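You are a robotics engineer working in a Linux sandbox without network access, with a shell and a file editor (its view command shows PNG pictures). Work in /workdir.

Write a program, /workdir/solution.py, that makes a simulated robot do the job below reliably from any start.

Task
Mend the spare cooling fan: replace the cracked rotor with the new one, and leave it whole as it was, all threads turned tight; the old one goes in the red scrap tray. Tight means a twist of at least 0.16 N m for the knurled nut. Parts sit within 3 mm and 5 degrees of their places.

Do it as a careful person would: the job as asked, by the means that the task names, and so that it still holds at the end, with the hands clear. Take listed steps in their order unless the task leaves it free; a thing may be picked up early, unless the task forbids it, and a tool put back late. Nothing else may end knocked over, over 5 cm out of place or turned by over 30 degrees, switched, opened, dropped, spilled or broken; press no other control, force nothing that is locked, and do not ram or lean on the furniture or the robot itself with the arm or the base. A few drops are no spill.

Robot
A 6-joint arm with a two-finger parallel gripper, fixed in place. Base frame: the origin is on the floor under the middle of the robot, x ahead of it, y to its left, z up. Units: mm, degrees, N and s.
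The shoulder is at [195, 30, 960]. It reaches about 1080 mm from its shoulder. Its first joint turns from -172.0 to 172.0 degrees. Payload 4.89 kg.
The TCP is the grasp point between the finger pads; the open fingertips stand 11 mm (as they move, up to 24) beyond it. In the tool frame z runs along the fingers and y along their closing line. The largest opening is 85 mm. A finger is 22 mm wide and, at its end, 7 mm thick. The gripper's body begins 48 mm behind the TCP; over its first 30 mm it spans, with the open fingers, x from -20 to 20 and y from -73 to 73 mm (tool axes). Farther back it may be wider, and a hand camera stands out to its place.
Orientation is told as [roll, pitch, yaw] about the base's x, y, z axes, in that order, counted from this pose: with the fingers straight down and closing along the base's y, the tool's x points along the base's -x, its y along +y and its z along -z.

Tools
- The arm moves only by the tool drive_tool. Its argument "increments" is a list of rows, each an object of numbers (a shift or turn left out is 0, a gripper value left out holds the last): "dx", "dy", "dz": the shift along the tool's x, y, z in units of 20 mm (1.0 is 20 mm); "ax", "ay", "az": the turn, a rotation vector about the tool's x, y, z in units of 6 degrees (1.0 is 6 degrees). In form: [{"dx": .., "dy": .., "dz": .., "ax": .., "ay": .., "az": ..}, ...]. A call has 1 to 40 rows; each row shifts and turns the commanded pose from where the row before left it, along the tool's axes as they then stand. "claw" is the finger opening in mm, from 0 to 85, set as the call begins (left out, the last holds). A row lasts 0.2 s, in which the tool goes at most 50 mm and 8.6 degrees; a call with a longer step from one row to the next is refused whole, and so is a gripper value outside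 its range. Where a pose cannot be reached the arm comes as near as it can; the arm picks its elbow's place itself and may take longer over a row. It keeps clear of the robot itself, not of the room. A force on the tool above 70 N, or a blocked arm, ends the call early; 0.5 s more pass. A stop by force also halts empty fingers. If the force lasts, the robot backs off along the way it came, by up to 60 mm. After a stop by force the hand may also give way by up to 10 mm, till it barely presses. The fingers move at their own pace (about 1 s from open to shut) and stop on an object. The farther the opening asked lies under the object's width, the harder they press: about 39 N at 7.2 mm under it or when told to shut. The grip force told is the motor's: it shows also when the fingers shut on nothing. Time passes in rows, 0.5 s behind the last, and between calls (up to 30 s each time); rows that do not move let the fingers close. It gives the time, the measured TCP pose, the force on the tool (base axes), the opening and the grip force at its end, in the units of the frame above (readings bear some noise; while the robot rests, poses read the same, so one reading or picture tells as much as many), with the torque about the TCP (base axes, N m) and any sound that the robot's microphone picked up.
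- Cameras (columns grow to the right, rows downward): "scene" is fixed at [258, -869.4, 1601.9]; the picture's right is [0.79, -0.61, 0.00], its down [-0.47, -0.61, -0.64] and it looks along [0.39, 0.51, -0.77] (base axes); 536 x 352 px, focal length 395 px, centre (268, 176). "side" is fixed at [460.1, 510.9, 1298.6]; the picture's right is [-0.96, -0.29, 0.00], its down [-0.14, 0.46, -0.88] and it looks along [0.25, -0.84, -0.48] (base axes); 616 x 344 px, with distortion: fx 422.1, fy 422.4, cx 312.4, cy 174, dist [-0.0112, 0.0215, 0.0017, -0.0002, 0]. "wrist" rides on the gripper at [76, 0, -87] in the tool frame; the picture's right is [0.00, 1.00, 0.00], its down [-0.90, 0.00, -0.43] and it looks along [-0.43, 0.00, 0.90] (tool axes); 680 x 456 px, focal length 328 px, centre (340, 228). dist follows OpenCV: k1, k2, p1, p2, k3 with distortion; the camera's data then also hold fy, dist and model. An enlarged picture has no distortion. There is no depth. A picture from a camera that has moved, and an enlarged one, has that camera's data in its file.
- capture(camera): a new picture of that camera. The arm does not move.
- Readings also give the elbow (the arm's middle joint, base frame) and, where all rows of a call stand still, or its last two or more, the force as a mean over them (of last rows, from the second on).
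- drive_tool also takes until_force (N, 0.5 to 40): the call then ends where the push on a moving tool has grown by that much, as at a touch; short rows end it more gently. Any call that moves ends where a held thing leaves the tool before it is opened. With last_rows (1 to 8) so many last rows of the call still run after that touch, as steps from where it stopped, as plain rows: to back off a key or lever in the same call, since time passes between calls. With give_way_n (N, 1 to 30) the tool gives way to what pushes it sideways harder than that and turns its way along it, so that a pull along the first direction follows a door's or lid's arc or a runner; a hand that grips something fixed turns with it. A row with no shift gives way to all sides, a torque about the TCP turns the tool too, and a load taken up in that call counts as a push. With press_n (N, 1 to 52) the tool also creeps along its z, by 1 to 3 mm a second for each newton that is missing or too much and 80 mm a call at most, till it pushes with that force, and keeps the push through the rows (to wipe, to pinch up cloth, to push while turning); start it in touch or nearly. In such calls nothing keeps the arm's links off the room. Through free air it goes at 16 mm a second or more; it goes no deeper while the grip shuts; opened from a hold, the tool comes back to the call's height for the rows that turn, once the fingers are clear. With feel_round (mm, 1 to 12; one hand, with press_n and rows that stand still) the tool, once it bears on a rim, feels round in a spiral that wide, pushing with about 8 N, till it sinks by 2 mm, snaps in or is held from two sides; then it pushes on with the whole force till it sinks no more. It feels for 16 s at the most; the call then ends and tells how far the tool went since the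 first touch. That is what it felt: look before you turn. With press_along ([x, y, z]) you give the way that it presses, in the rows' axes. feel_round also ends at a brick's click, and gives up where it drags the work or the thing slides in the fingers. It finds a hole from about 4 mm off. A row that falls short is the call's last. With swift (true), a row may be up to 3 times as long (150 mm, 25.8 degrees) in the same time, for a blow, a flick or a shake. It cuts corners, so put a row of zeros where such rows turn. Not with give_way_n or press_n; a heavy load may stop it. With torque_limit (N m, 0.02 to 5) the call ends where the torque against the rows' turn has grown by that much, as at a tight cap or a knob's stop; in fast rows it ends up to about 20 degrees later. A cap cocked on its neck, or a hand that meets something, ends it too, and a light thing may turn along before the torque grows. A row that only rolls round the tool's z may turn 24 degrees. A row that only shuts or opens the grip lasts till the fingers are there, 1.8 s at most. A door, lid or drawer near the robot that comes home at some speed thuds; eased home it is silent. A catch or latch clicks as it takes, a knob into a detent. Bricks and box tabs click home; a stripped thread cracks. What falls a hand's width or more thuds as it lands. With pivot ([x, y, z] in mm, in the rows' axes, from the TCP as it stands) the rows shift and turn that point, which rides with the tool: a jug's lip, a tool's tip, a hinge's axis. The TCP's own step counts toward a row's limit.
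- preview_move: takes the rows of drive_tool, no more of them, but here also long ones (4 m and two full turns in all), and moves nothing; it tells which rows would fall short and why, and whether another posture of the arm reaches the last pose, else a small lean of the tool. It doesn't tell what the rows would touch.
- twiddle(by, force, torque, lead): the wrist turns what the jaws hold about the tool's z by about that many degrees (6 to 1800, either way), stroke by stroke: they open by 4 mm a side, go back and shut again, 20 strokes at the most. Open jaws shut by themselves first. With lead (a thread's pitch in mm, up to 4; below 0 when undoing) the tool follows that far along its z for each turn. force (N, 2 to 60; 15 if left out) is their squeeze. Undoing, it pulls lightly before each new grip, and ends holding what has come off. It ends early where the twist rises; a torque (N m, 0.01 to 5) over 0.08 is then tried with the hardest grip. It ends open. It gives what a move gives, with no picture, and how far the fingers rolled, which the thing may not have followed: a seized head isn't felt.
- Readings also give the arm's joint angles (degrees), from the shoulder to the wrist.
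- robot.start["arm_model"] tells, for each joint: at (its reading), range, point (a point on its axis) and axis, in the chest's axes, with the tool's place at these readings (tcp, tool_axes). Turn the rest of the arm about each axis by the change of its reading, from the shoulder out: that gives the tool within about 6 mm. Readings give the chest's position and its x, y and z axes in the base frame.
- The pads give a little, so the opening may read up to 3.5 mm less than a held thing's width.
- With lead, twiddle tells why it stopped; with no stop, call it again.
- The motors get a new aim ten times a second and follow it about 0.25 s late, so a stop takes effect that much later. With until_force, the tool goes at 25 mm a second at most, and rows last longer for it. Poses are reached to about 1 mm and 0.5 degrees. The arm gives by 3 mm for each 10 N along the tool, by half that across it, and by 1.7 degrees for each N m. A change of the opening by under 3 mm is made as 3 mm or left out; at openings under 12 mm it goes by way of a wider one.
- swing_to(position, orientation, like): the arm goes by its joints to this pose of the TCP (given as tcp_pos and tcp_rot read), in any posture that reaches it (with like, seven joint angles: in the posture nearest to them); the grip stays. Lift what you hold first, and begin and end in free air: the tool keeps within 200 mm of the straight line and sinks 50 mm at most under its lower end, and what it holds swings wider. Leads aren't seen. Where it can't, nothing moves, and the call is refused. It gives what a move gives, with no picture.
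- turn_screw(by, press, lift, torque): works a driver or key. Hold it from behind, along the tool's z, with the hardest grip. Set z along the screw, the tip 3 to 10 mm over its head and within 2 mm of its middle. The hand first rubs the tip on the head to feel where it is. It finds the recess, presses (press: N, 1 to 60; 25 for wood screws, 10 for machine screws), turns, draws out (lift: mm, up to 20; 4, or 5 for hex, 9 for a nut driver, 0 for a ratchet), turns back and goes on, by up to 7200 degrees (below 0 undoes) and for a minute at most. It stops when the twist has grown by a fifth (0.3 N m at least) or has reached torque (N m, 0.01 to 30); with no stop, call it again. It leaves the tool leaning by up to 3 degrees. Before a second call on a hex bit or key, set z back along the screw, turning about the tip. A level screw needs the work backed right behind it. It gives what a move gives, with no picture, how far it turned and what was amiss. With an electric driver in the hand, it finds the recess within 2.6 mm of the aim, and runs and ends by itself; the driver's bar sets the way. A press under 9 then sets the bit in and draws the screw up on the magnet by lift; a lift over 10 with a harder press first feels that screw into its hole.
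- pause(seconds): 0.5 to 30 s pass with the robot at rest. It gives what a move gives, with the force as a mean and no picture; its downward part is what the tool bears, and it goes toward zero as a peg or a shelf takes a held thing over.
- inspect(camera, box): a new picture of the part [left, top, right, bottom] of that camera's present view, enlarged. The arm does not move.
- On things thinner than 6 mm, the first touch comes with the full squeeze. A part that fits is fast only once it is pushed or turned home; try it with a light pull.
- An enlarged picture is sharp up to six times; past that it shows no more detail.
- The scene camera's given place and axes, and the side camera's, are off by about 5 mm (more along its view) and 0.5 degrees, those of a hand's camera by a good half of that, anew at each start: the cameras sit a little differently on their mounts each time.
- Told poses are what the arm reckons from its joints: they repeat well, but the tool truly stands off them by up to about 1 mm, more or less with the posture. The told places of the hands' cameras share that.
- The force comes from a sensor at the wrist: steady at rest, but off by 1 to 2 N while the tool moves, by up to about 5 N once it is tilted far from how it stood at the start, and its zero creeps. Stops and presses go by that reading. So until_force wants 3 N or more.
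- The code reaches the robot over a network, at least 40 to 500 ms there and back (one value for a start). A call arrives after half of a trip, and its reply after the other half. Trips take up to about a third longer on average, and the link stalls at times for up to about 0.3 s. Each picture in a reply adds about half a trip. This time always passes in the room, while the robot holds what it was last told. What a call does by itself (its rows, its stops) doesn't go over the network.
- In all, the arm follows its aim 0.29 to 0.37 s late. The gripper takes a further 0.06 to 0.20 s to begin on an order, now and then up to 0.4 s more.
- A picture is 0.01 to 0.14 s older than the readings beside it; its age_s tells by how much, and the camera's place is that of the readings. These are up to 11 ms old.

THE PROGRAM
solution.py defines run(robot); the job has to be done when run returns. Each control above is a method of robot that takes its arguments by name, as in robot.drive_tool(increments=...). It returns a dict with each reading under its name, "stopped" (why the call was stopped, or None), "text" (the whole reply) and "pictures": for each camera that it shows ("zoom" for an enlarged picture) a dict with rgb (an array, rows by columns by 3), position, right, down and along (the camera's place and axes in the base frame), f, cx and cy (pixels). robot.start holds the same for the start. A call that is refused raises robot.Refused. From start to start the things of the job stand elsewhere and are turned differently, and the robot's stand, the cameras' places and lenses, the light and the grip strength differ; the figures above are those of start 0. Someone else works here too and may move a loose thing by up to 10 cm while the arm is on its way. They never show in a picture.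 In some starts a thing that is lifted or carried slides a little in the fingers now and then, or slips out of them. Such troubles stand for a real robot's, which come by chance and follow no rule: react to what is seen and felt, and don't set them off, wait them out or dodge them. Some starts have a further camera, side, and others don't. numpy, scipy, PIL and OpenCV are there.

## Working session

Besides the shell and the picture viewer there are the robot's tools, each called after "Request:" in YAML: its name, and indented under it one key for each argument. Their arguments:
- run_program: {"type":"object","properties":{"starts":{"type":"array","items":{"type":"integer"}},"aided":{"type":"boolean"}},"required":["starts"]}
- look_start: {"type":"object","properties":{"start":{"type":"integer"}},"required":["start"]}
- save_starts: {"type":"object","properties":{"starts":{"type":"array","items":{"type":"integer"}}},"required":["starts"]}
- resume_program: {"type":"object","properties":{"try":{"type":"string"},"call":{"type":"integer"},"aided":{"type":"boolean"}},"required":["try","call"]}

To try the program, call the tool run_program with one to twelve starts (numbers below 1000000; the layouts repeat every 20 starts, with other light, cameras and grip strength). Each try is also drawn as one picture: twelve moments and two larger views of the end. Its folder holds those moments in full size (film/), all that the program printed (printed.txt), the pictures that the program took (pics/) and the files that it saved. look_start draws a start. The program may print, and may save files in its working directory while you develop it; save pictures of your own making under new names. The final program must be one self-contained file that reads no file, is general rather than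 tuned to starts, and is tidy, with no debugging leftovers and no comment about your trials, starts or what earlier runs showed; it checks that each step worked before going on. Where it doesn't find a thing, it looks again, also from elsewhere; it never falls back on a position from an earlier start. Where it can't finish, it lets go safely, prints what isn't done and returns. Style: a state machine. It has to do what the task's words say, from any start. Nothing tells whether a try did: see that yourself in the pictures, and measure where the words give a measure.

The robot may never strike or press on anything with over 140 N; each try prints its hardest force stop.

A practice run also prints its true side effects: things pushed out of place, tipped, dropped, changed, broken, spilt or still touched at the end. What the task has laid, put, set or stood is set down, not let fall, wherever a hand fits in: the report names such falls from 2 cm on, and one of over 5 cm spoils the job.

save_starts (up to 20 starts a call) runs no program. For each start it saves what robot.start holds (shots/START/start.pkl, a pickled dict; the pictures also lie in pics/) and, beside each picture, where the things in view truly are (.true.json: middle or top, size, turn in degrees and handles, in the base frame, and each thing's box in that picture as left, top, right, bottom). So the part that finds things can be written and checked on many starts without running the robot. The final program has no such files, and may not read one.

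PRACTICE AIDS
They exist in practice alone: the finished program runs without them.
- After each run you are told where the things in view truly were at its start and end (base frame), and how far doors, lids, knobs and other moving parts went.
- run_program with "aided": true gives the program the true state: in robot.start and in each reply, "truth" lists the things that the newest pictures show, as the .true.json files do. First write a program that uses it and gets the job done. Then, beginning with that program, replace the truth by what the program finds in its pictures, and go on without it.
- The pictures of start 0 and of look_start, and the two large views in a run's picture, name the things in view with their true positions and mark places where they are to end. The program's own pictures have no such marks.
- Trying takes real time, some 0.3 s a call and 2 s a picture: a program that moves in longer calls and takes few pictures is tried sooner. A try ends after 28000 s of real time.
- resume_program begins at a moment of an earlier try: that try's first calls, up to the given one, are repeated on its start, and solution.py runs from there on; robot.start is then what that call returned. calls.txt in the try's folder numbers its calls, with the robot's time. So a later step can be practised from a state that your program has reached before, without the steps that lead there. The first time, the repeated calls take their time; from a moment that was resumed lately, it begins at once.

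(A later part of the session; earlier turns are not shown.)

View /workdir/v/a.png

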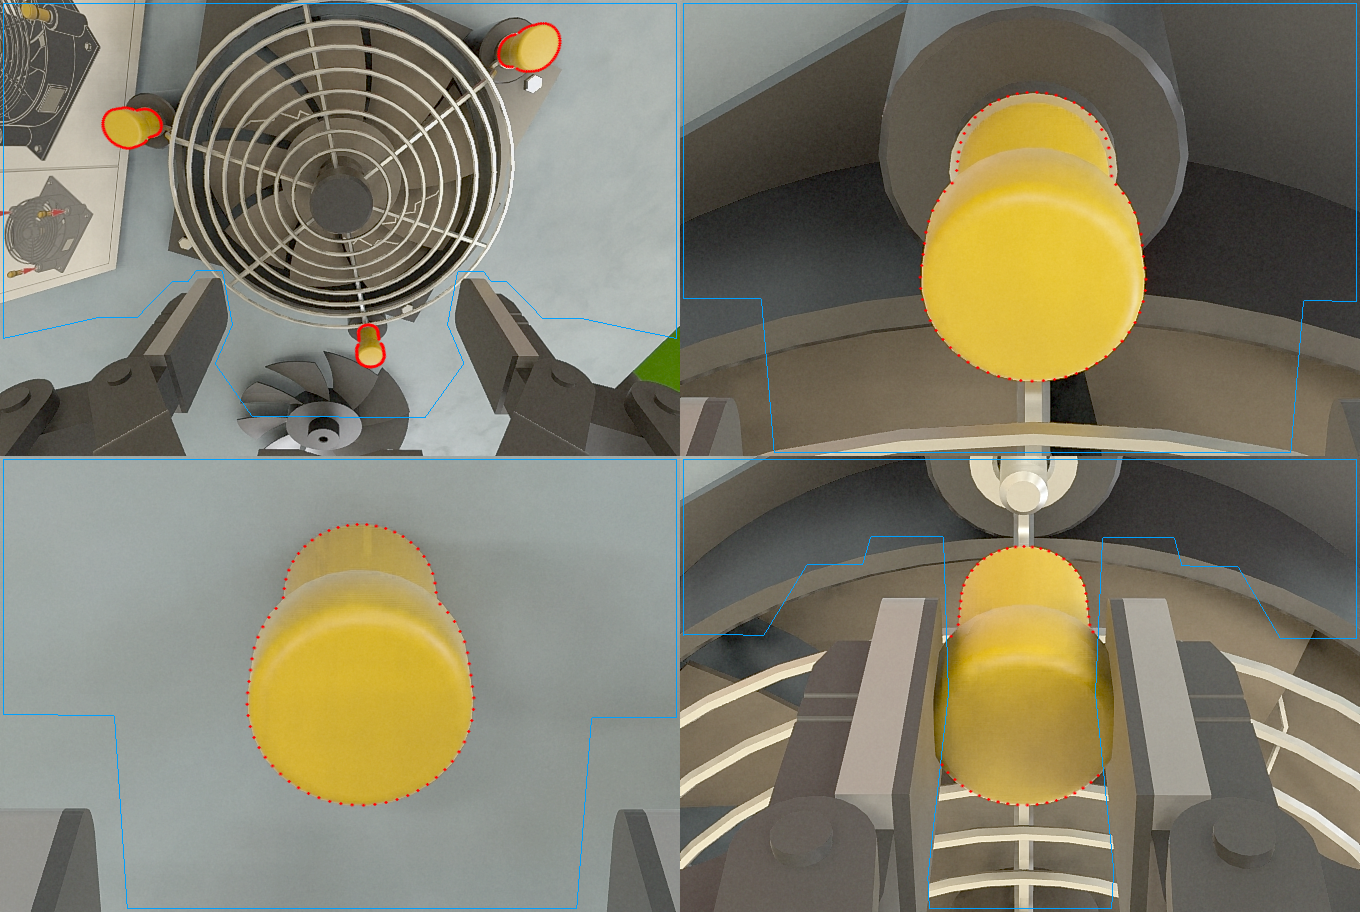

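```bash
cd /workdir; ls; ls dev runs; cat dev/p1_vision.py
```

```text
dev
pics
runs
shots
solution.py
start0
v
dev:
e1.py
e2.py
e3.py
e4.py
e5.py
e6.py
e7.py
lib.py
m.py
p1_vision.py
t.py
t1.py
top.py

runs:
002_start0
003_start0
004_start0
005_start0
006_start0
007_start0
008_start0
009_start0
010_start0
011_start1
011_start10
011_start12
011_start15
011_start2
011_start3
011_start4
011_start5
011_start6
011_start7
011_start8
011_start9
"""Replace the cracked rotor of the spare cooling fan.

Units are mm, degrees, N and N m.  A part's frame has its origin in the middle of
the part's top face and z up its axis.
"""
from collections import Counter, namedtuple

import cv2
import numpy as np
from scipy import ndimage
from scipy.optimize import least_squares
from scipy.spatial.transform import Rotation

UP = np.array([0.0, 0.0, 1.0])
FINGERS_DOWN = np.diag([-1.0, 1.0, -1.0])


# ---------------------------------------------------------------- geometry

def unit(v):
    return v / (np.linalg.norm(v, axis=-1, keepdims=True) + 1e-12)


def rotation(vector):
    return Rotation.from_rotvec(vector, degrees=True).as_matrix()


def spin(angle):
    return rotation(UP * angle)


def angle_between(a, b):
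    return float(np.degrees(np.arccos(np.clip(unit(a) @ unit(b), -1, 1))))


def swing(a, b):
    """The shortest turn that takes direction a to direction b."""
    return rotation(unit(np.cross(a, b)) * angle_between(a, b))


def wrap(angle, period=360.0):
    return (angle + period / 2) % period - period / 2


def bearing(v):
    return float(np.degrees(np.arctan2(v[1], v[0])))


def at_height(p, z):
    return np.array([p[0], p[1], z], float)


def apart(a, b):
    """Distance as seen from above."""
    return float(np.hypot(a[0] - b[0], a[1] - b[1]))


def circle(radius, z=0.0, count=48, centre=(0.0, 0.0)):
    a = np.arange(count) * 2 * np.pi / count
    return np.c_[centre[0] + radius * np.cos(a), centre[1] + radius * np.sin(a), np.full(count, z)]


class Pose(namedtuple("Pose", "p R")):
    """A frame: its origin p and its axes, the columns of R."""

    def __matmul__(self, other):
        return Pose(self.p + self.R @ other.p, self.R @ other.R)

    def inverse(self):
        return Pose(-self.R.T @ self.p, self.R.T)

    def apply(self, points):
        return points @ self.R.T + self.p

    def shifted(self, by):
        return Pose(self.p + by, self.R)

    def at_height(self, z):
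        return Pose(at_height(self.p, z), self.R)

    def nudged(self, change):
        """Shifted by change[:3] and turned about its own origin by change[3:]."""
        return Pose(self.p + change[:3], rotation(change[3:]) @ self.R)

    @property
    def axis(self):
        return self.R[:, 2]

    @property
    def tilt(self):
        return angle_between(self.axis, UP)

    @property
    def yaw(self):
        return bearing(swing(self.axis, UP) @ self.R[:, 0])


def upright(p, yaw=0.0):
    return Pose(np.array(p, float), spin(yaw))


IDENTITY = upright([0, 0, 0])


# ---------------------------------------------------------------- pictures

def tip_reach(opening):
    """How far the fingertips stand beyond the TCP."""
    return float(np.interp(opening, [0, 22, 36, 50, 68, 85], [23.6, 23.8, 22.9, 20.8, 16.7, 10.8]))


def inside(outline, pixels, margin=0.0):
    """Which pixels lie in the convex hull of the outline, grown by the margin."""
    hull = cv2.convexHull(outline.astype(np.float32))[:, 0].astype(float)
    along = unit(np.roll(hull, -1, axis=0) - hull)
    outward = np.c_[along[:, 1], -along[:, 0]]
    return (pixels @ outward.T - (hull * outward).sum(1)).max(1) < margin


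def sample(image, pixels):
    grid = pixels.astype(np.float32)
    return cv2.remap(image, grid[..., 0], grid[..., 1], cv2.INTER_LINEAR)


class View:
    """A picture with its camera, and the part of it that the gripper leaves clear."""

    def __init__(self, picture, mount=IDENTITY, tool=None, opening=85.0):
        self.rgb = np.asarray(picture["rgb"], np.float32)
        axes = np.array([picture[k] for k in ("right", "down", "along")], float).T
        self.told = Pose(np.array(picture["position"], float), Rotation.from_matrix(axes).as_matrix())
        self.camera = self.told @ mount
        self.f = float(picture["f"])
        self.centre = np.array([picture["cx"], picture["cy"]], float) - 0.5
        self.clear = np.zeros(self.rgb.shape[:2], np.float32)
        self.clear[3:-3, 3:-3] = 1
        self._channels = {}
        if tool is not None:
            self._hide_gripper(tool, opening)

    def _hide_gripper(self, tool, opening):
        half, tip = opening / 2 - 0.6, tip_reach(opening) + 1
        sections = [[(12, half, half + 9, tip), (12, half, half + 9, tip - 40)],
                    [(9, half + 5, half + 17, tip - 2), (9, half + 5, half + 20, tip - 30)],
                    [(15, half + 1, half + 24, tip - 28), (21, half - 1, half + 36, tip - 42),
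                     (21, min(half - 1, 14), 73, -50)]]
        blocks = [[(sx * x, side * y, z) for x, y0, y1, z in block for y in (y0, y1) for sx in (-1, 1)]
                  for block in sections for side in (-1, 1)]
        blocks.append([(x, y, z) for x in (-32, 20) for y in (-45, 45) for z in (-48, -70)])
        for block in blocks:
            pixels = self.project(tool.apply(np.array(block, float))).clip(-20000, 20000)
            cv2.fillConvexPoly(self.clear, cv2.convexHull(np.round(pixels).astype(np.int32)), 0)

    def project(self, points, camera=None):
        camera = camera or self.camera
        local = (points - camera.p) @ camera.R
        return self.centre + self.f * local[..., :2] / np.maximum(local[..., 2:], 1.0)

    def hit(self, pixel, z):
        """Where the ray of a pixel meets the level z."""
        ray = self.camera.R @ np.r_[(np.asarray(pixel) - self.centre) / self.f, 1]
        return self.camera.p + ray * (z - self.camera.p[2]) / min(ray[2], -1e-6)

    def scale(self, point):
        """Pixels to a millimetre at the point."""
        return self.f / max((point - self.camera.p) @ self.camera.axis, 20.0)

    def shows(self, pixels):
        return sample(self.clear, pixels[None])[0] > 0.99

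    def channel(self, name):
        if name not in self._channels:
            r, g, b = np.moveaxis(self.rgb, -1, 0)
            image = {"yellow": lambda: (r + g) / 2 - b,
                     "red": lambda: r - g,
                     "shade": lambda: 60 * np.log(self.rgb + 20)}[name]()
            self._channels[name] = np.atleast_3d(cv2.GaussianBlur(image, (0, 0), 0.9))
        return self._channels[name]

    def plan(self, image, centre, half, cell):
        """The image laid on the level of centre, where it is valid, and the cells' places."""
        steps = np.arange(-half, half + cell / 2, cell)
        x, y = np.meshgrid(centre[0] + steps, centre[1] + steps)
        places = np.stack([x, y, np.full_like(x, centre[2])], -1)
        pixels = self.project(places)
        return sample(image, pixels), sample(self.clear, pixels) > 0.99, places


def edge_field(image, valid, floor):
    """Edge directions as doubled angles, of length near 1 on any clear edge."""
    gy, gx = np.gradient(np.atleast_3d(image), axis=(0, 1))
    xx, yy, xy = (gx * gx).mean(-1), (gy * gy).mean(-1), (gx * gy).mean(-1)
    weight = ndimage.binary_erosion(valid, iterations=2) / (xx + yy + floor ** 2)
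    return np.dstack([(xx - yy) * weight, 2 * xy * weight]).astype(np.float32)


# ---------------------------------------------------------------- the parts

def rim(radius, z=0.0, count=48, centre=(0.0, 0.0), wire=0.0):
    """Points and tangents along a round edge, or along a wire of that half thickness."""
    points = circle(radius, z, count, centre)
    return np.c_[points, np.cross(UP, circle(1, 0, count)), np.full(count, wire)]


def spoke(angle, radii, z, wire):
    way = spin(angle)[:, 0]
    return np.array([np.r_[way * r + UP * z, way, wire] for r in radii])


class Shape:
    """What a camera sees of a part: the outlines of convex solids, and other edges."""

    def __init__(self, channel, solids, lines=()):
        self.channel, self.solids = channel, solids
        lines = np.vstack(lines) if len(lines) else np.zeros((0, 7))
        far_sides = lines[lines[:, 6] > 0] * [1, 1, 1, -1, -1, -1, 1]
        self.lines = np.vstack([lines, far_sides])

    def edges(self, view, pose):
        """Visible edge points in the part's frame, and their normals in the picture."""
        eye = pose.inverse().apply(view.camera.p)
        outlines = [view.project(pose.apply(solid)) for solid in self.solids]
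        points, tangents = self.lines[:, :3], self.lines[:, 3:6]
        points = points + unit(np.cross(tangents, eye - points)) * self.lines[:, 6:]
        groups = [(points, tangents, None)]
        for index, (solid, outline) in enumerate(zip(self.solids, outlines)):
            order = cv2.convexHull(outline.astype(np.float32), returnPoints=False)[:, 0]
            order = np.r_[order, order[0]]
            length = np.r_[0, np.cumsum(np.linalg.norm(np.diff(outline[order], axis=0), axis=1))]
            marks = np.linspace(0, length[-1], 64, endpoint=False)
            border = np.stack([np.interp(marks, length, c) for c in solid[order].T], -1)
            groups.append((border, unit(np.roll(border, -1, 0) - np.roll(border, 1, 0)), index))
        found, normals = [], []
        for points, tangents, own in groups:
            if not len(points):
                continue
            pixels = view.project(pose.apply(points))
            along = unit(view.project(pose.apply(points + 0.1 * tangents)) - pixels)
            keep = view.shows(pixels)
            on_top = (points[:, 2] > -0.1) & (eye[2] > 10) & (own is None)
            for index, outline in enumerate(outlines):
                if index != own:
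                    keep &= on_top | ~inside(outline, pixels, 1.0)
            found.append(points[keep])
            normals.append(np.c_[along[:, 1], -along[:, 0]][keep])
        return np.vstack(found), np.vstack(normals)


def turned(*profile):
    """A convex solid of revolution from (radius, z) pairs."""
    return np.vstack([circle(radius, z) for radius, z in profile])


# ---------------------------------------------------------------- fitting

def match_edges(shape, view, pose, span):
    """Pair the shape's edge points with picture edges up to span mm across them.

    Returns the points, the pixels found, the normals and which of them found an edge.
    """
    points, normals = shape.edges(view, pose)
    if not len(points):
        return points, normals, normals, np.zeros(0, bool)
    pixels = view.project(pose.apply(points))
    reach = max(span * view.scale(pose.p), 2.5)
    offsets = np.arange(-np.ceil(reach) - 1, np.ceil(reach) + 1.1, 0.5)
    across = pixels[:, None] + offsets[:, None] * normals[:, None]
    along = np.c_[-normals[:, 1], normals[:, 0]][:, None]
    image = view.channel(shape.channel)
    profile = np.mean([np.atleast_3d(sample(image, across + k * along)) for k in (-2, -1, 0, 1, 2)], 0)
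    slope = np.sqrt(((profile[:, 2:] - profile[:, :-2]) ** 2).mean(-1))
    before, here, after = slope[:, :-2], slope[:, 1:-1], slope[:, 2:]
    offsets = offsets[2:-2]
    floor = 0.8 if shape.channel == "shade" else 2.5
    peak = (here >= before) & (here > after) & (here > floor) & (sample(view.clear, across)[:, 2:-2] > 0.99)
    merit = peak * here ** 0.7 * np.exp(-(offsets / reach) ** 2)
    pick = np.arange(len(points)), merit.argmax(1)
    bend = np.minimum(before[pick] - 2 * here[pick] + after[pick], -1e-6)
    shift = offsets[pick[1]] + 0.25 * ((before[pick] - after[pick]) / bend).clip(-1, 1)
    return points, pixels + shift[:, None] * normals, normals, merit[pick] > 0


def misfit(view, pose, match, camera=None):
    """How far, in mm, each matched edge point lies from its edge."""
    points, pixels, normals, found = match
    gap = ((view.project(pose.apply(points), camera) - pixels) * normals).sum(1)
    return gap[found] / view.scale(pose.p)


def agreement(shape, views, pose):
    """The share of the shape's visible edges that the pictures bear out."""
    good = total = 0
    for view in views:
        match = match_edges(shape, view, pose, 1.5)
        good += (np.abs(misfit(view, pose, match)) < max(0.5, 0.7 / view.scale(pose.p))).sum()
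        total += len(match[0])
    return good / max(total, 40)


def soften(gaps, width):
    """Residuals whose squares grow only slowly beyond the width."""
    return np.sign(gaps) * np.sqrt(np.log1p((gaps / width) ** 2))


ANY_POSE = (50, 50, 50, 30, 30, 30)
LEVEL = (50, 50, 0, 0, 0, 30)
HEIGHT_ONLY = (0, 0, 50, 0, 0, 0)


def fit(shape, views, guess, freedom=ANY_POSE, spans=(4, 3, 2, 1.5, 1, 1)):
    """Draw the shape onto the pictures' edges; returns its pose and their agreement.

    freedom tells how far the guess may be off: three shifts and three turns, base axes.
    """
    freedom = np.array(freedom, float)
    basis = np.eye(6)[:, freedom > 0]
    change = np.zeros(basis.shape[1])
    for span in spans:
        matches = [match_edges(shape, view, guess.nudged(basis @ change), span) for view in views]

        def residuals(x):
            pose = guess.nudged(basis @ x)
            gaps = np.concatenate([misfit(view, pose, match) for view, match in zip(views, matches)])
            return np.r_[soften(gaps, span / 3), 2 * x / freedom[freedom > 0]]

        change = least_squares(residuals, change, max_nfev=12).x
    pose = guess.nudged(basis @ change)
    return pose, agreement(shape, views, pose)


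def calibrate(shape, views, places):
    """Find how the wrist camera truly sits, from like parts seen under several wrist turns.

    Returns the correction to the told camera pose and the parts' places.
    """
    def unpack(x):
        shifts = np.c_[x[7:].reshape(-1, 2), np.full(len(places), x[6])]
        return IDENTITY.nudged(x[:6]), [upright(p) for p in places + shifts]

    x = np.zeros(7 + 2 * len(places))
    seen = [(view, index, fit(shape, [view], upright(place), LEVEL, (10, 8, 5, 3, 2, 1)))
            for view in views for index, place in enumerate(places)]
    seen = [(view, index, pose) for view, index, (pose, score) in seen if score > 0.5]
    for width in (5, 1, 0.3, 0.3):
        matches = [match_edges(shape, view, pose, 1.2) for view, _, pose in seen]

        def residuals(x):
            mount, poses = unpack(x)
            gaps = [misfit(view, poses[index], match, view.told @ mount)
                    for (view, index, _), match in zip(seen, matches)]
            return np.r_[soften(np.concatenate(gaps + [[]]), width) * width / 0.3, x[:3] / 3, x[3:6] / 0.4]

        x = least_squares(residuals, x, max_nfev=25).x
        mount, poses = unpack(x)
        for view in views:
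            view.camera = view.told @ mount
        seen = [(view, index, poses[index]) for view, index, _ in seen]
    return mount, np.array([pose.p for pose in poses])
```

```bash
cd /workdir; cat dev/lib.py dev/e7.py; cat dev/t.py dev/t1.py; cat dev/m.py; nproc
```

```text
import numpy as np, pickle
from scipy.spatial.transform import Rotation as Rot
from PIL import Image
R0=np.diag([-1.,1.,-1.])
def rmat(rpy): return Rot.from_euler('xyz',rpy,degrees=True).as_matrix()@R0
class A:
    def __init__(s,robot):
        s.r=robot; s.last=robot.start; s.n=0
        s.p=np.array(robot.start['tcp_pos'],float); s.R=rmat(robot.start['tcp_rot'])
    def log(s,tag,o):
        s.last=o if 'tcp_pos' in o else s.last
        extra=[l for l in o['text'].split('\n') if not l.startswith(('t:','tcp_','force:','moment:','grip_','joint','elbow','chest','stopped'))]
        print(tag,'t',o.get('t'),o.get('tcp_pos'),o.get('tcp_rot'),'F',o.get('force'),'M',o.get('moment'),'g',o.get('grip_width'),o.get('grip_force'),'j6',(o.get('joint angles') or [0])[-1],'|',(o.get('stopped') or '')[:150],extra or '')
        return o
    def sync(s):
        s.p=np.array(s.last['tcp_pos'],float); s.R=rmat(s.last['tcp_rot'])
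    def rows(s,p,R,step=40,astep=7,n=None):
        d=np.array(p,float)-s.p; rv=Rot.from_matrix(s.R.T@R).as_rotvec(degrees=True)
        n=n or max(1,int(np.ceil(max(np.linalg.norm(d)/step,np.linalg.norm(rv)/astep))))
        rows=[];Rc=s.R.copy()
        for i in range(n):
            l=Rc.T@(np.round(d*(i+1)/n,1)-np.round(d*i/n,1))/20; a=rv/n/6
            rows.append(dict(dx=float(l[0]),dy=float(l[1]),dz=float(l[2]),ax=float(a[0]),ay=float(a[1]),az=float(a[2])))
            Rc=Rc@Rot.from_rotvec(rv/n,degrees=True).as_matrix()
        return rows
    def go(s,p,rpy=None,step=40,hold=0,tag='go',sync=False,n=None,**k):
        if sync: s.sync()
        R=s.R if rpy is None else rmat(rpy)
        rows=s.rows(p,R,step,n=n)+[{}]*hold
        while rows:
            o=s.r.drive_tool(increments=rows[:40],**k); rows=rows[40:]
            s.log(f'{tag} {np.round(p,1)}',o)
            if o['stopped']: break
        if 'out of reach' in o['text'] or 'measured one' in o['text']: s.sync()
        elif o['stopped']:
            d=np.array(p,float)-s.p; L=np.linalg.norm(d)
            if L>0: s.p=s.p+d/L*((np.array(o['tcp_pos'])-s.p)@d/L)
        else: s.p=np.array(p,float); s.R=R
        return o
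    def turn(s,deg,dz=0,rate=8,**k):
        n=int(np.ceil(abs(deg)/rate))
        rows=[dict(az=-(round(deg*(i+1)/n,1)-round(deg*i/n,1))/6,dz=-(round(dz*(i+1)/n,1)-round(dz*i/n,1))/20) for i in range(n)]
        o=s.log(f'turn {deg}',s.r.drive_tool(increments=rows,**k))
        if o['stopped']: s.sync()
        else: s.p=s.p+[0,0,dz]; s.R=Rot.from_euler('z',deg,degrees=True).as_matrix()@s.R
        return o
    def claw(s,w,n=1):
        return s.log(f'claw {w}',s.r.drive_tool(increments=[{}]*n,claw=w))
    def pic(s,name,cam='wrist',box=None):
        o=s.r.capture(camera=cam) if box is None else s.r.inspect(camera=cam,box=[int(b) for b in box])
        p=list(o['pictures'].values())[0]
        Image.fromarray(np.asarray(p['rgb'],np.uint8)).save(name+'.png')
        pickle.dump(dict(p=p,truth=o.get('truth'),tcp=s.last['tcp_pos'],rot=s.last['tcp_rot']),open(name+'.pkl','wb'))
        s.truth=o.get('truth')
        return p
    def zoom(s,name,p,pt,half,cam='wrist'):
        u,v=proj(p,pt); H,W=p['rgb'].shape[:2]; u=np.clip(u,half*1.5,W-half*1.5); v=np.clip(v,half,H-half)
        return s.pic(name,cam,[u-half*1.5,v-half,u+half*1.5,v+half])
def proj(c,pt):
    d=np.array(pt,float)-c['position']; z=d@c['along']
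    return c['cx']+c['f']*(d@c['right'])/z, c['cy']+c['f']*(d@c['down'])/z
def things(o,name): return [t for t in (o['truth']['things'] if isinstance(o['truth'],dict) else o['truth']) if t['name']==name]

def tr(a,*names):
    print('TRUTH',[(t['name'],t.get('centre'),t['yaw'],t.get('tilt'),t.get('foot_top_z')) for t in a.truth if any(n in t['name'] for n in names)])
Z=lambda z:np.array([0,0,z])
class Lost(Exception): pass
def run(robot):
    a=A(robot)
    try: job(a,robot)
    except Lost as e:
        print('LOST',e)
        a.sync(); a.go([a.p[0],a.p[1],930],[0,0,0],claw=85); a.pic('lost'); a.pic('lost_scene','scene'); tr(a,'')
def job(a,robot):
    T0=robot.start['truth']
    C=np.array(things(robot.start,'wire guard')[0]['handles'][0])*[1,1,0]
    def free(p,rpy=None,**k):
        R=a.R if rpy is None else rmat(rpy); rpy=Rot.from_matrix(R@R0).as_euler('xyz',degrees=True)
        o=chk(a.go(p,rpy,hold=2,**k))
        if np.linalg.norm(o['tcp_pos']-np.array(p))>.8 or Rot.from_matrix(rmat(o['tcp_rot'])@R.T).magnitude()>.008: o=chk(a.go(p,rpy,sync=True,hold=2))
        return o
    def chk(o):
        if 'left the tool' in o['text']: raise Lost(o['text'])
        return o
    def near(name,pos):
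        c=[t for t in a.truth if t['name']==name and 'centre' in t or t['name']==name and 'tray' in name]
        if not c: raise Lost('not seen '+name)
        f=lambda t:np.array(t['handles'][0] if 'handles' in t else t.get('centre') or t['top'])*[1,1,0]
        t=min(c,key=lambda t:np.linalg.norm(f(t)-pos))
        if np.linalg.norm(f(t)-pos)>4: print('MOVED',name,pos,f(t),t['yaw'],t.get('tilt'))
        return f(t),t
    def hand(tag,name,half=70):
        c=np.array(a.last['tcp_pos'])
        p=a.pic(tag) if name=='wire guard' else a.pic(tag,box=[340-half*1.5,285-half,340+half*1.5,285+half])
        ts=[t for t in a.truth if t['name']==name]
        if ts:
            t=min(ts,key=lambda t:np.linalg.norm(t['centre']-c))
            print('HAND',tag,np.round((t['handles'][0] if 'handles' in t else t['centre'])-c,1),t['tilt'],t['yaw'],a.last['grip_width'],a.last['grip_force'])
    def find(tag,name,pos,z,half,w):
        for k in range(3):
            free(pos+Z(890),[0,0,0],claw=w); a.pic(f'{tag}_far{k}')
            pos,t=near(name,pos)
            free(pos+Z(z+55)); p=a.pic(f'{tag}_near{k}')
            q,t=near(name,pos)
            if np.linalg.norm(q-pos)<2: break
            pos=q
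        a.zoom(f'{tag}_z',p,pos+Z(z-8),half)
        return pos,t
    def down(pos,z,w):
        free(pos+Z(z+14)); chk(a.go(pos+Z(z-8),step=3,until_force=3.5)); a.claw(w); free(pos+Z(880))
    def insert(pos,z,top,push):
        free(pos+Z(top))
        for k in range(5):
            o=chk(a.go(pos+Z(z-3),step=3,until_force=6))
            if o['tcp_pos'][2]<z+3: break
            z1=o['tcp_pos'][2]
            o=a.go(a.p-Z(4),hold=3)
            if o['tcp_pos'][2]>z1-1: break
        if o['tcp_pos'][2]>z+8: raise Lost('stuck')
        if push: o=a.go(a.p-Z(push),step=2,hold=2); a.go(a.p+Z(push-1))
    for i,(d,y) in enumerate([((0,0,950),0),((0,0,930),110),((0,0,930),-110),((20,0,900),0)]):
        free(C+d,[0,0,y],claw=85); a.pic(f'cal{i}')
    for i,(d,y) in enumerate([((-170,200,1080),20),((-170,-250,1080),20),((-100,-250,1080),0),((-100,200,1080),0)]):
        free(C+d,[0,y,0]); a.pic(f'sur{i}')
    caps=[(C+[-67,-116,0],60,C+[-200,20,0]),(C+[134,0,0],0,C+[-270,50,0]),(C+[-67,116,0],-60,C+[-200,100,0])]
    free(C+Z(900),[0,0,0])
    for i,(c,yaw,park) in enumerate(caps):
        free(c+Z(880),[0,0,yaw],claw=45)
        p=a.pic(f'cap{i}'); a.zoom(f'cap{i}_z',p,c+Z(808),45)
        free(c+Z(832),step=15); a.claw(5); chk(a.go(c+Z(845),step=3)); free(c+Z(880),step=15)
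        hand(f'hcap{i}a','retaining cap')
        free(park+Z(880),[0,0,0]); free(park+Z(800)); hand(f'hcap{i}b','retaining cap'); down(park,778,40)
    free(C+Z(880),claw=55); free(C+Z(837),step=15); a.claw(20); chk(a.go(C+Z(860),step=4)); free(C+Z(885)); hand('hga','wire guard')
    G=C+[-275,-180,0]; free(G+Z(885)); free(G+Z(815)); hand('hgb','wire guard'); down(G,787,55)
    find('nut0','knurled nut',C,802,50,45); free(C+Z(814),step=15); yaw=0
    j=a.last['joint angles'][-1]; lo=round(j-160)
    for k in range(12):
        a.claw(42); a.turn(lo-yaw,rate=20); a.claw(15)
        z0=a.turn(312,1.3)['tcp_pos'][2]; yaw=lo+312
        if k<6: continue
        o=chk(a.go(a.p+Z(3),hold=3))
        if o['tcp_pos'][2]-z0>2: break
        a.go(a.p-Z(3))
    else: raise Lost('nut on')
    free(C+Z(860),step=10); a.turn(-yaw,rate=15); hand('hna','knurled nut')
    N=C+[-200,-390,0]; free(N+Z(860),[0,0,0]); free(N+Z(790)); hand('hnb','knurled nut'); down(N,766,50)
    T=C+[0,-320,0]; free(T+[-90,40,930]); a.pic('tray'); T,_=near('red scrap tray',T)
    R=rmat([0,-12,-45]); off=-R[:,2]*22.7; off[2]=0
    find('old','cracked rotor',C,788,90,55)
    free(C+off+Z(860),[0,-12,-45]); free(C+off+Z(800),step=15); a.claw(20); chk(a.go(C+off+Z(850),step=5)); free(C+off+Z(875)); hand('hoa','cracked rotor',130)
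    free(T+off+Z(875)); hand('hob','cracked rotor',130); down(T+off,789,55); a.pic('tray1')
    free(C+Z(890),[0,0,0]); a.pic('empty')
    W=np.array(things(robot.start,'new rotor')[0]['handles'][0])*[1,1,0]
    W,_=find('new','new rotor',W,774,100,55); free(W+Z(785),step=15); a.claw(20); free(W+Z(875),step=15); hand('hra','new rotor',130)
    free(C+Z(875)); hand('hrb','new rotor',130); insert(C,799,856,0); a.claw(55); free(C+Z(880)); a.pic('newon')
    N,_=find('nut1','knurled nut',N,754,50,50); free(N+Z(766),step=15); a.claw(15); free(N+Z(860)); hand('hnc','knurled nut'); free(C+Z(860)); a.turn(yaw,rate=15); hand('hnd','knurled nut')
    insert(C,822,838,0); a.go(a.p-Z(2),hold=3)
    for k in range(10):
        o=a.turn(-312,-1.3,torque_limit=.15)
        if o['stopped']: break
        if k==0: a.go(a.p+Z(2))
        a.claw(42); a.turn(312,rate=20); a.claw(15)
    print('STROKES',k); m=[]
    for i in range(20):
        o=robot.drive_tool(increments=[dict(az=2/6),{},{}]); m.append(o['moment'][2])
        if o['moment'][2]>.33: break
    print('TORQ',m); a.last=o; a.sync(); a.claw(50); free(C+Z(880)); a.pic('nuton')
    G,t=find('guard','wire guard',G,777,100,55); y=t['yaw']+90; free(G+Z(787),[0,0,y],step=15); a.claw(20); free(G+Z(885),step=15); hand('hgc','wire guard')
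    free(C+Z(885),[0,0,0]); hand('hgd','wire guard'); insert(C,837,868,0); a.claw(55); free(C+Z(880)); a.pic('guardon')
    for i,(c,yaw,park) in enumerate(caps):
        park,_=find(f'pcap{i}','retaining cap',park,769,45,40); free(park+Z(778),step=15); a.claw(5); free(park+Z(880)); hand(f'hcap{i}c','retaining cap')
        free(c+Z(880),[0,0,yaw]); hand(f'hcap{i}d','retaining cap'); insert(c,832,858,10); a.claw(45); free(c+Z(880))
    free(C+Z(950),[0,0,0],claw=85); a.pic('end'); print('DONE')
import sys,pickle,glob,json,time; sys.path.insert(0,'/workdir/dev')
import numpy as np, cv2
from PIL import Image
np.set_printoptions(precision=2,suppress=True,linewidth=170)
exec(''.join(open(f).read() for f in sorted(glob.glob('/workdir/dev/p[0-9]_*.py'))))
def load(f,mount=IDENTITY,w=85):
    d=pickle.load(open(f,'rb'))
    tool=Pose(np.array(d['tcp'],float),Rotation.from_euler('xyz',d['rot'],degrees=True).as_matrix()@FINGERS_DOWN)
    v=View(d['p'],mount,tool,d.get('w',w)); v.truth=d['truth']; v.tool=tool; return v
def draw(v,items=(),mask=True):
    im=(255*(v.rgb/255)**.6).astype('uint8')
    if mask:
        c,_=cv2.findContours((v.clear>.5).astype('uint8'),cv2.RETR_LIST,cv2.CHAIN_APPROX_NONE); cv2.drawContours(im,c,-1,(0,160,255),1)
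    for sh,pose in items:
        for u in v.project(pose.apply(sh.edges(v,pose)[0])): cv2.circle(im,tuple(int(round(x*16)) for x in u),14,(255,0,0),-1,cv2.LINE_AA,4)
    return im
def mont(ims,cols=2,out='a',s=1):
    ims=[Image.fromarray(i) for i in ims]; ims=[i.resize((int(i.width*s),int(i.height*s)),Image.LANCZOS) for i in ims]
    w=max(i.width for i in ims); h=max(i.height for i in ims)
    W=Image.new('RGB',(w*cols,h*((len(ims)+cols-1)//cols)))
    for k,i in enumerate(ims): W.paste(i,((k%cols)*w,(k//cols)*h))
    W.save(f'/workdir/v/{out}.png')
def tops(v,name): return [np.array([*(t['handles'][0] if 'handles' in t else t['centre'])[:2],t['foot_top_z'][1]],float) for t in v.truth if t['name']==name and 'centre' in t]
RUNS=sorted(glob.glob('/workdir/runs/011_start*'))
from t import *
CAP=Shape('yellow',[turned((9,0),(10.4,-.6),(11,-2),(11,-9),(10.4,-10.4),(9,-11)),turned((8.5,-11),(8.5,-29))])
M={}
for d in RUNS:
    vs=[load(f'{d}/cal{i}.pkl') for i in range(4)]
    P=np.array(tops(vs[0],'retaining cap')); t0=time.time()
    m,Q=calibrate(CAP,vs,P+[1,-1,2]); M[d]=m
    print(d[-7:],m.p,Rotation.from_matrix(m.R).as_rotvec(degrees=True),(Q-P).ravel(),np.linalg.norm(Q-Q.mean(0),axis=1),round(np.mean([agreement(CAP,vs,upright(q)) for q in Q]),2),round(time.time()-t0,1))
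ims=[draw(vs[1],[(CAP,upright(q)) for q in Q])]
for n,w in (('cap0_z',45),('pcap0_z',40),('hcap0a',21.6)):
    v=load(f'{d}/{n}.pkl',m,w); c=min(tops(v,'retaining cap'),key=lambda p:apart(p,v.tool.p)); p,s=fit(CAP,[v],upright(c)); print(p.p-c,p.tilt,s); ims.append(draw(v,[(CAP,p)]))
mont(ims)
import sys
from PIL import Image
import numpy as np
# usage: m.py out cols [-r] [-g] files
a=sys.argv[1:]; out=a.pop(0); cols=int(a.pop(0))
rot='-r' in a; g='-g' in a; h='-h' in a; fs=[x for x in a if not x.startswith('-')]
ims=[Image.open(f).convert('RGB') for f in fs]
if rot: ims=[i.rotate(180) for i in ims]
if g: ims=[Image.fromarray((255*(np.asarray(i)/255.)**.55).astype('uint8')) for i in ims]
if h: ims=[i.resize((i.width//2,i.height//2),Image.LANCZOS) for i in ims]
w=max(i.width for i in ims); h=max(i.height for i in ims)
W=Image.new('RGB',(w*cols,h*((len(ims)+cols-1)//cols)))
for k,i in enumerate(ims): W.paste(i,((k%cols)*w,(k//cols)*h))
W.save('/workdir/v/'+out+'.png')
2
```

```bash
cd /workdir; ls runs/011_start2 | grep png | tr '\n' ' '; d=runs/011_start2; python dev/m.py a 3 $d/cal0.png $d/cal1.png $d/cal3.png $d/cap0_z.png $d/nut0_near0.png $d/nut0_z.png $d/old_near0.png $d/empty.png $d/new_far0.png
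```

```text
cal0.png cal1.png cal2.png cal3.png cap0.png cap0_z.png cap1.png cap1_z.png cap2.png cap2_z.png empty.png end.png film.png guard_far0.png guard_far1.png guard_near0.png guard_near1.png guard_z.png guardon.png hcap0a.png hcap0b.png hcap0c.png hcap0d.png hcap1a.png hcap1b.png hcap1c.png hcap1d.png hcap2a.png hcap2b.png hcap2c.png hcap2d.png hga.png hgb.png hgc.png hgd.png hna.png hnb.png hnc.png hnd.png hoa.png hob.png hra.png hrb.png new_far0.png new_near0.png new_z.png newon.png nut0_far0.png nut0_near0.png nut0_z.png nut1_far0.png nut1_near0.png nut1_z.png nuton.png old_far0.png old_near0.png old_z.png pcap0_far0.png pcap0_near0.png pcap0_z.png pcap1_far0.png pcap1_near0.png pcap1_z.png pcap2_far0.png pcap2_near0.png pcap2_z.png sur0.png sur1.png sur2.png sur3.png tray.png tray1.png 
```

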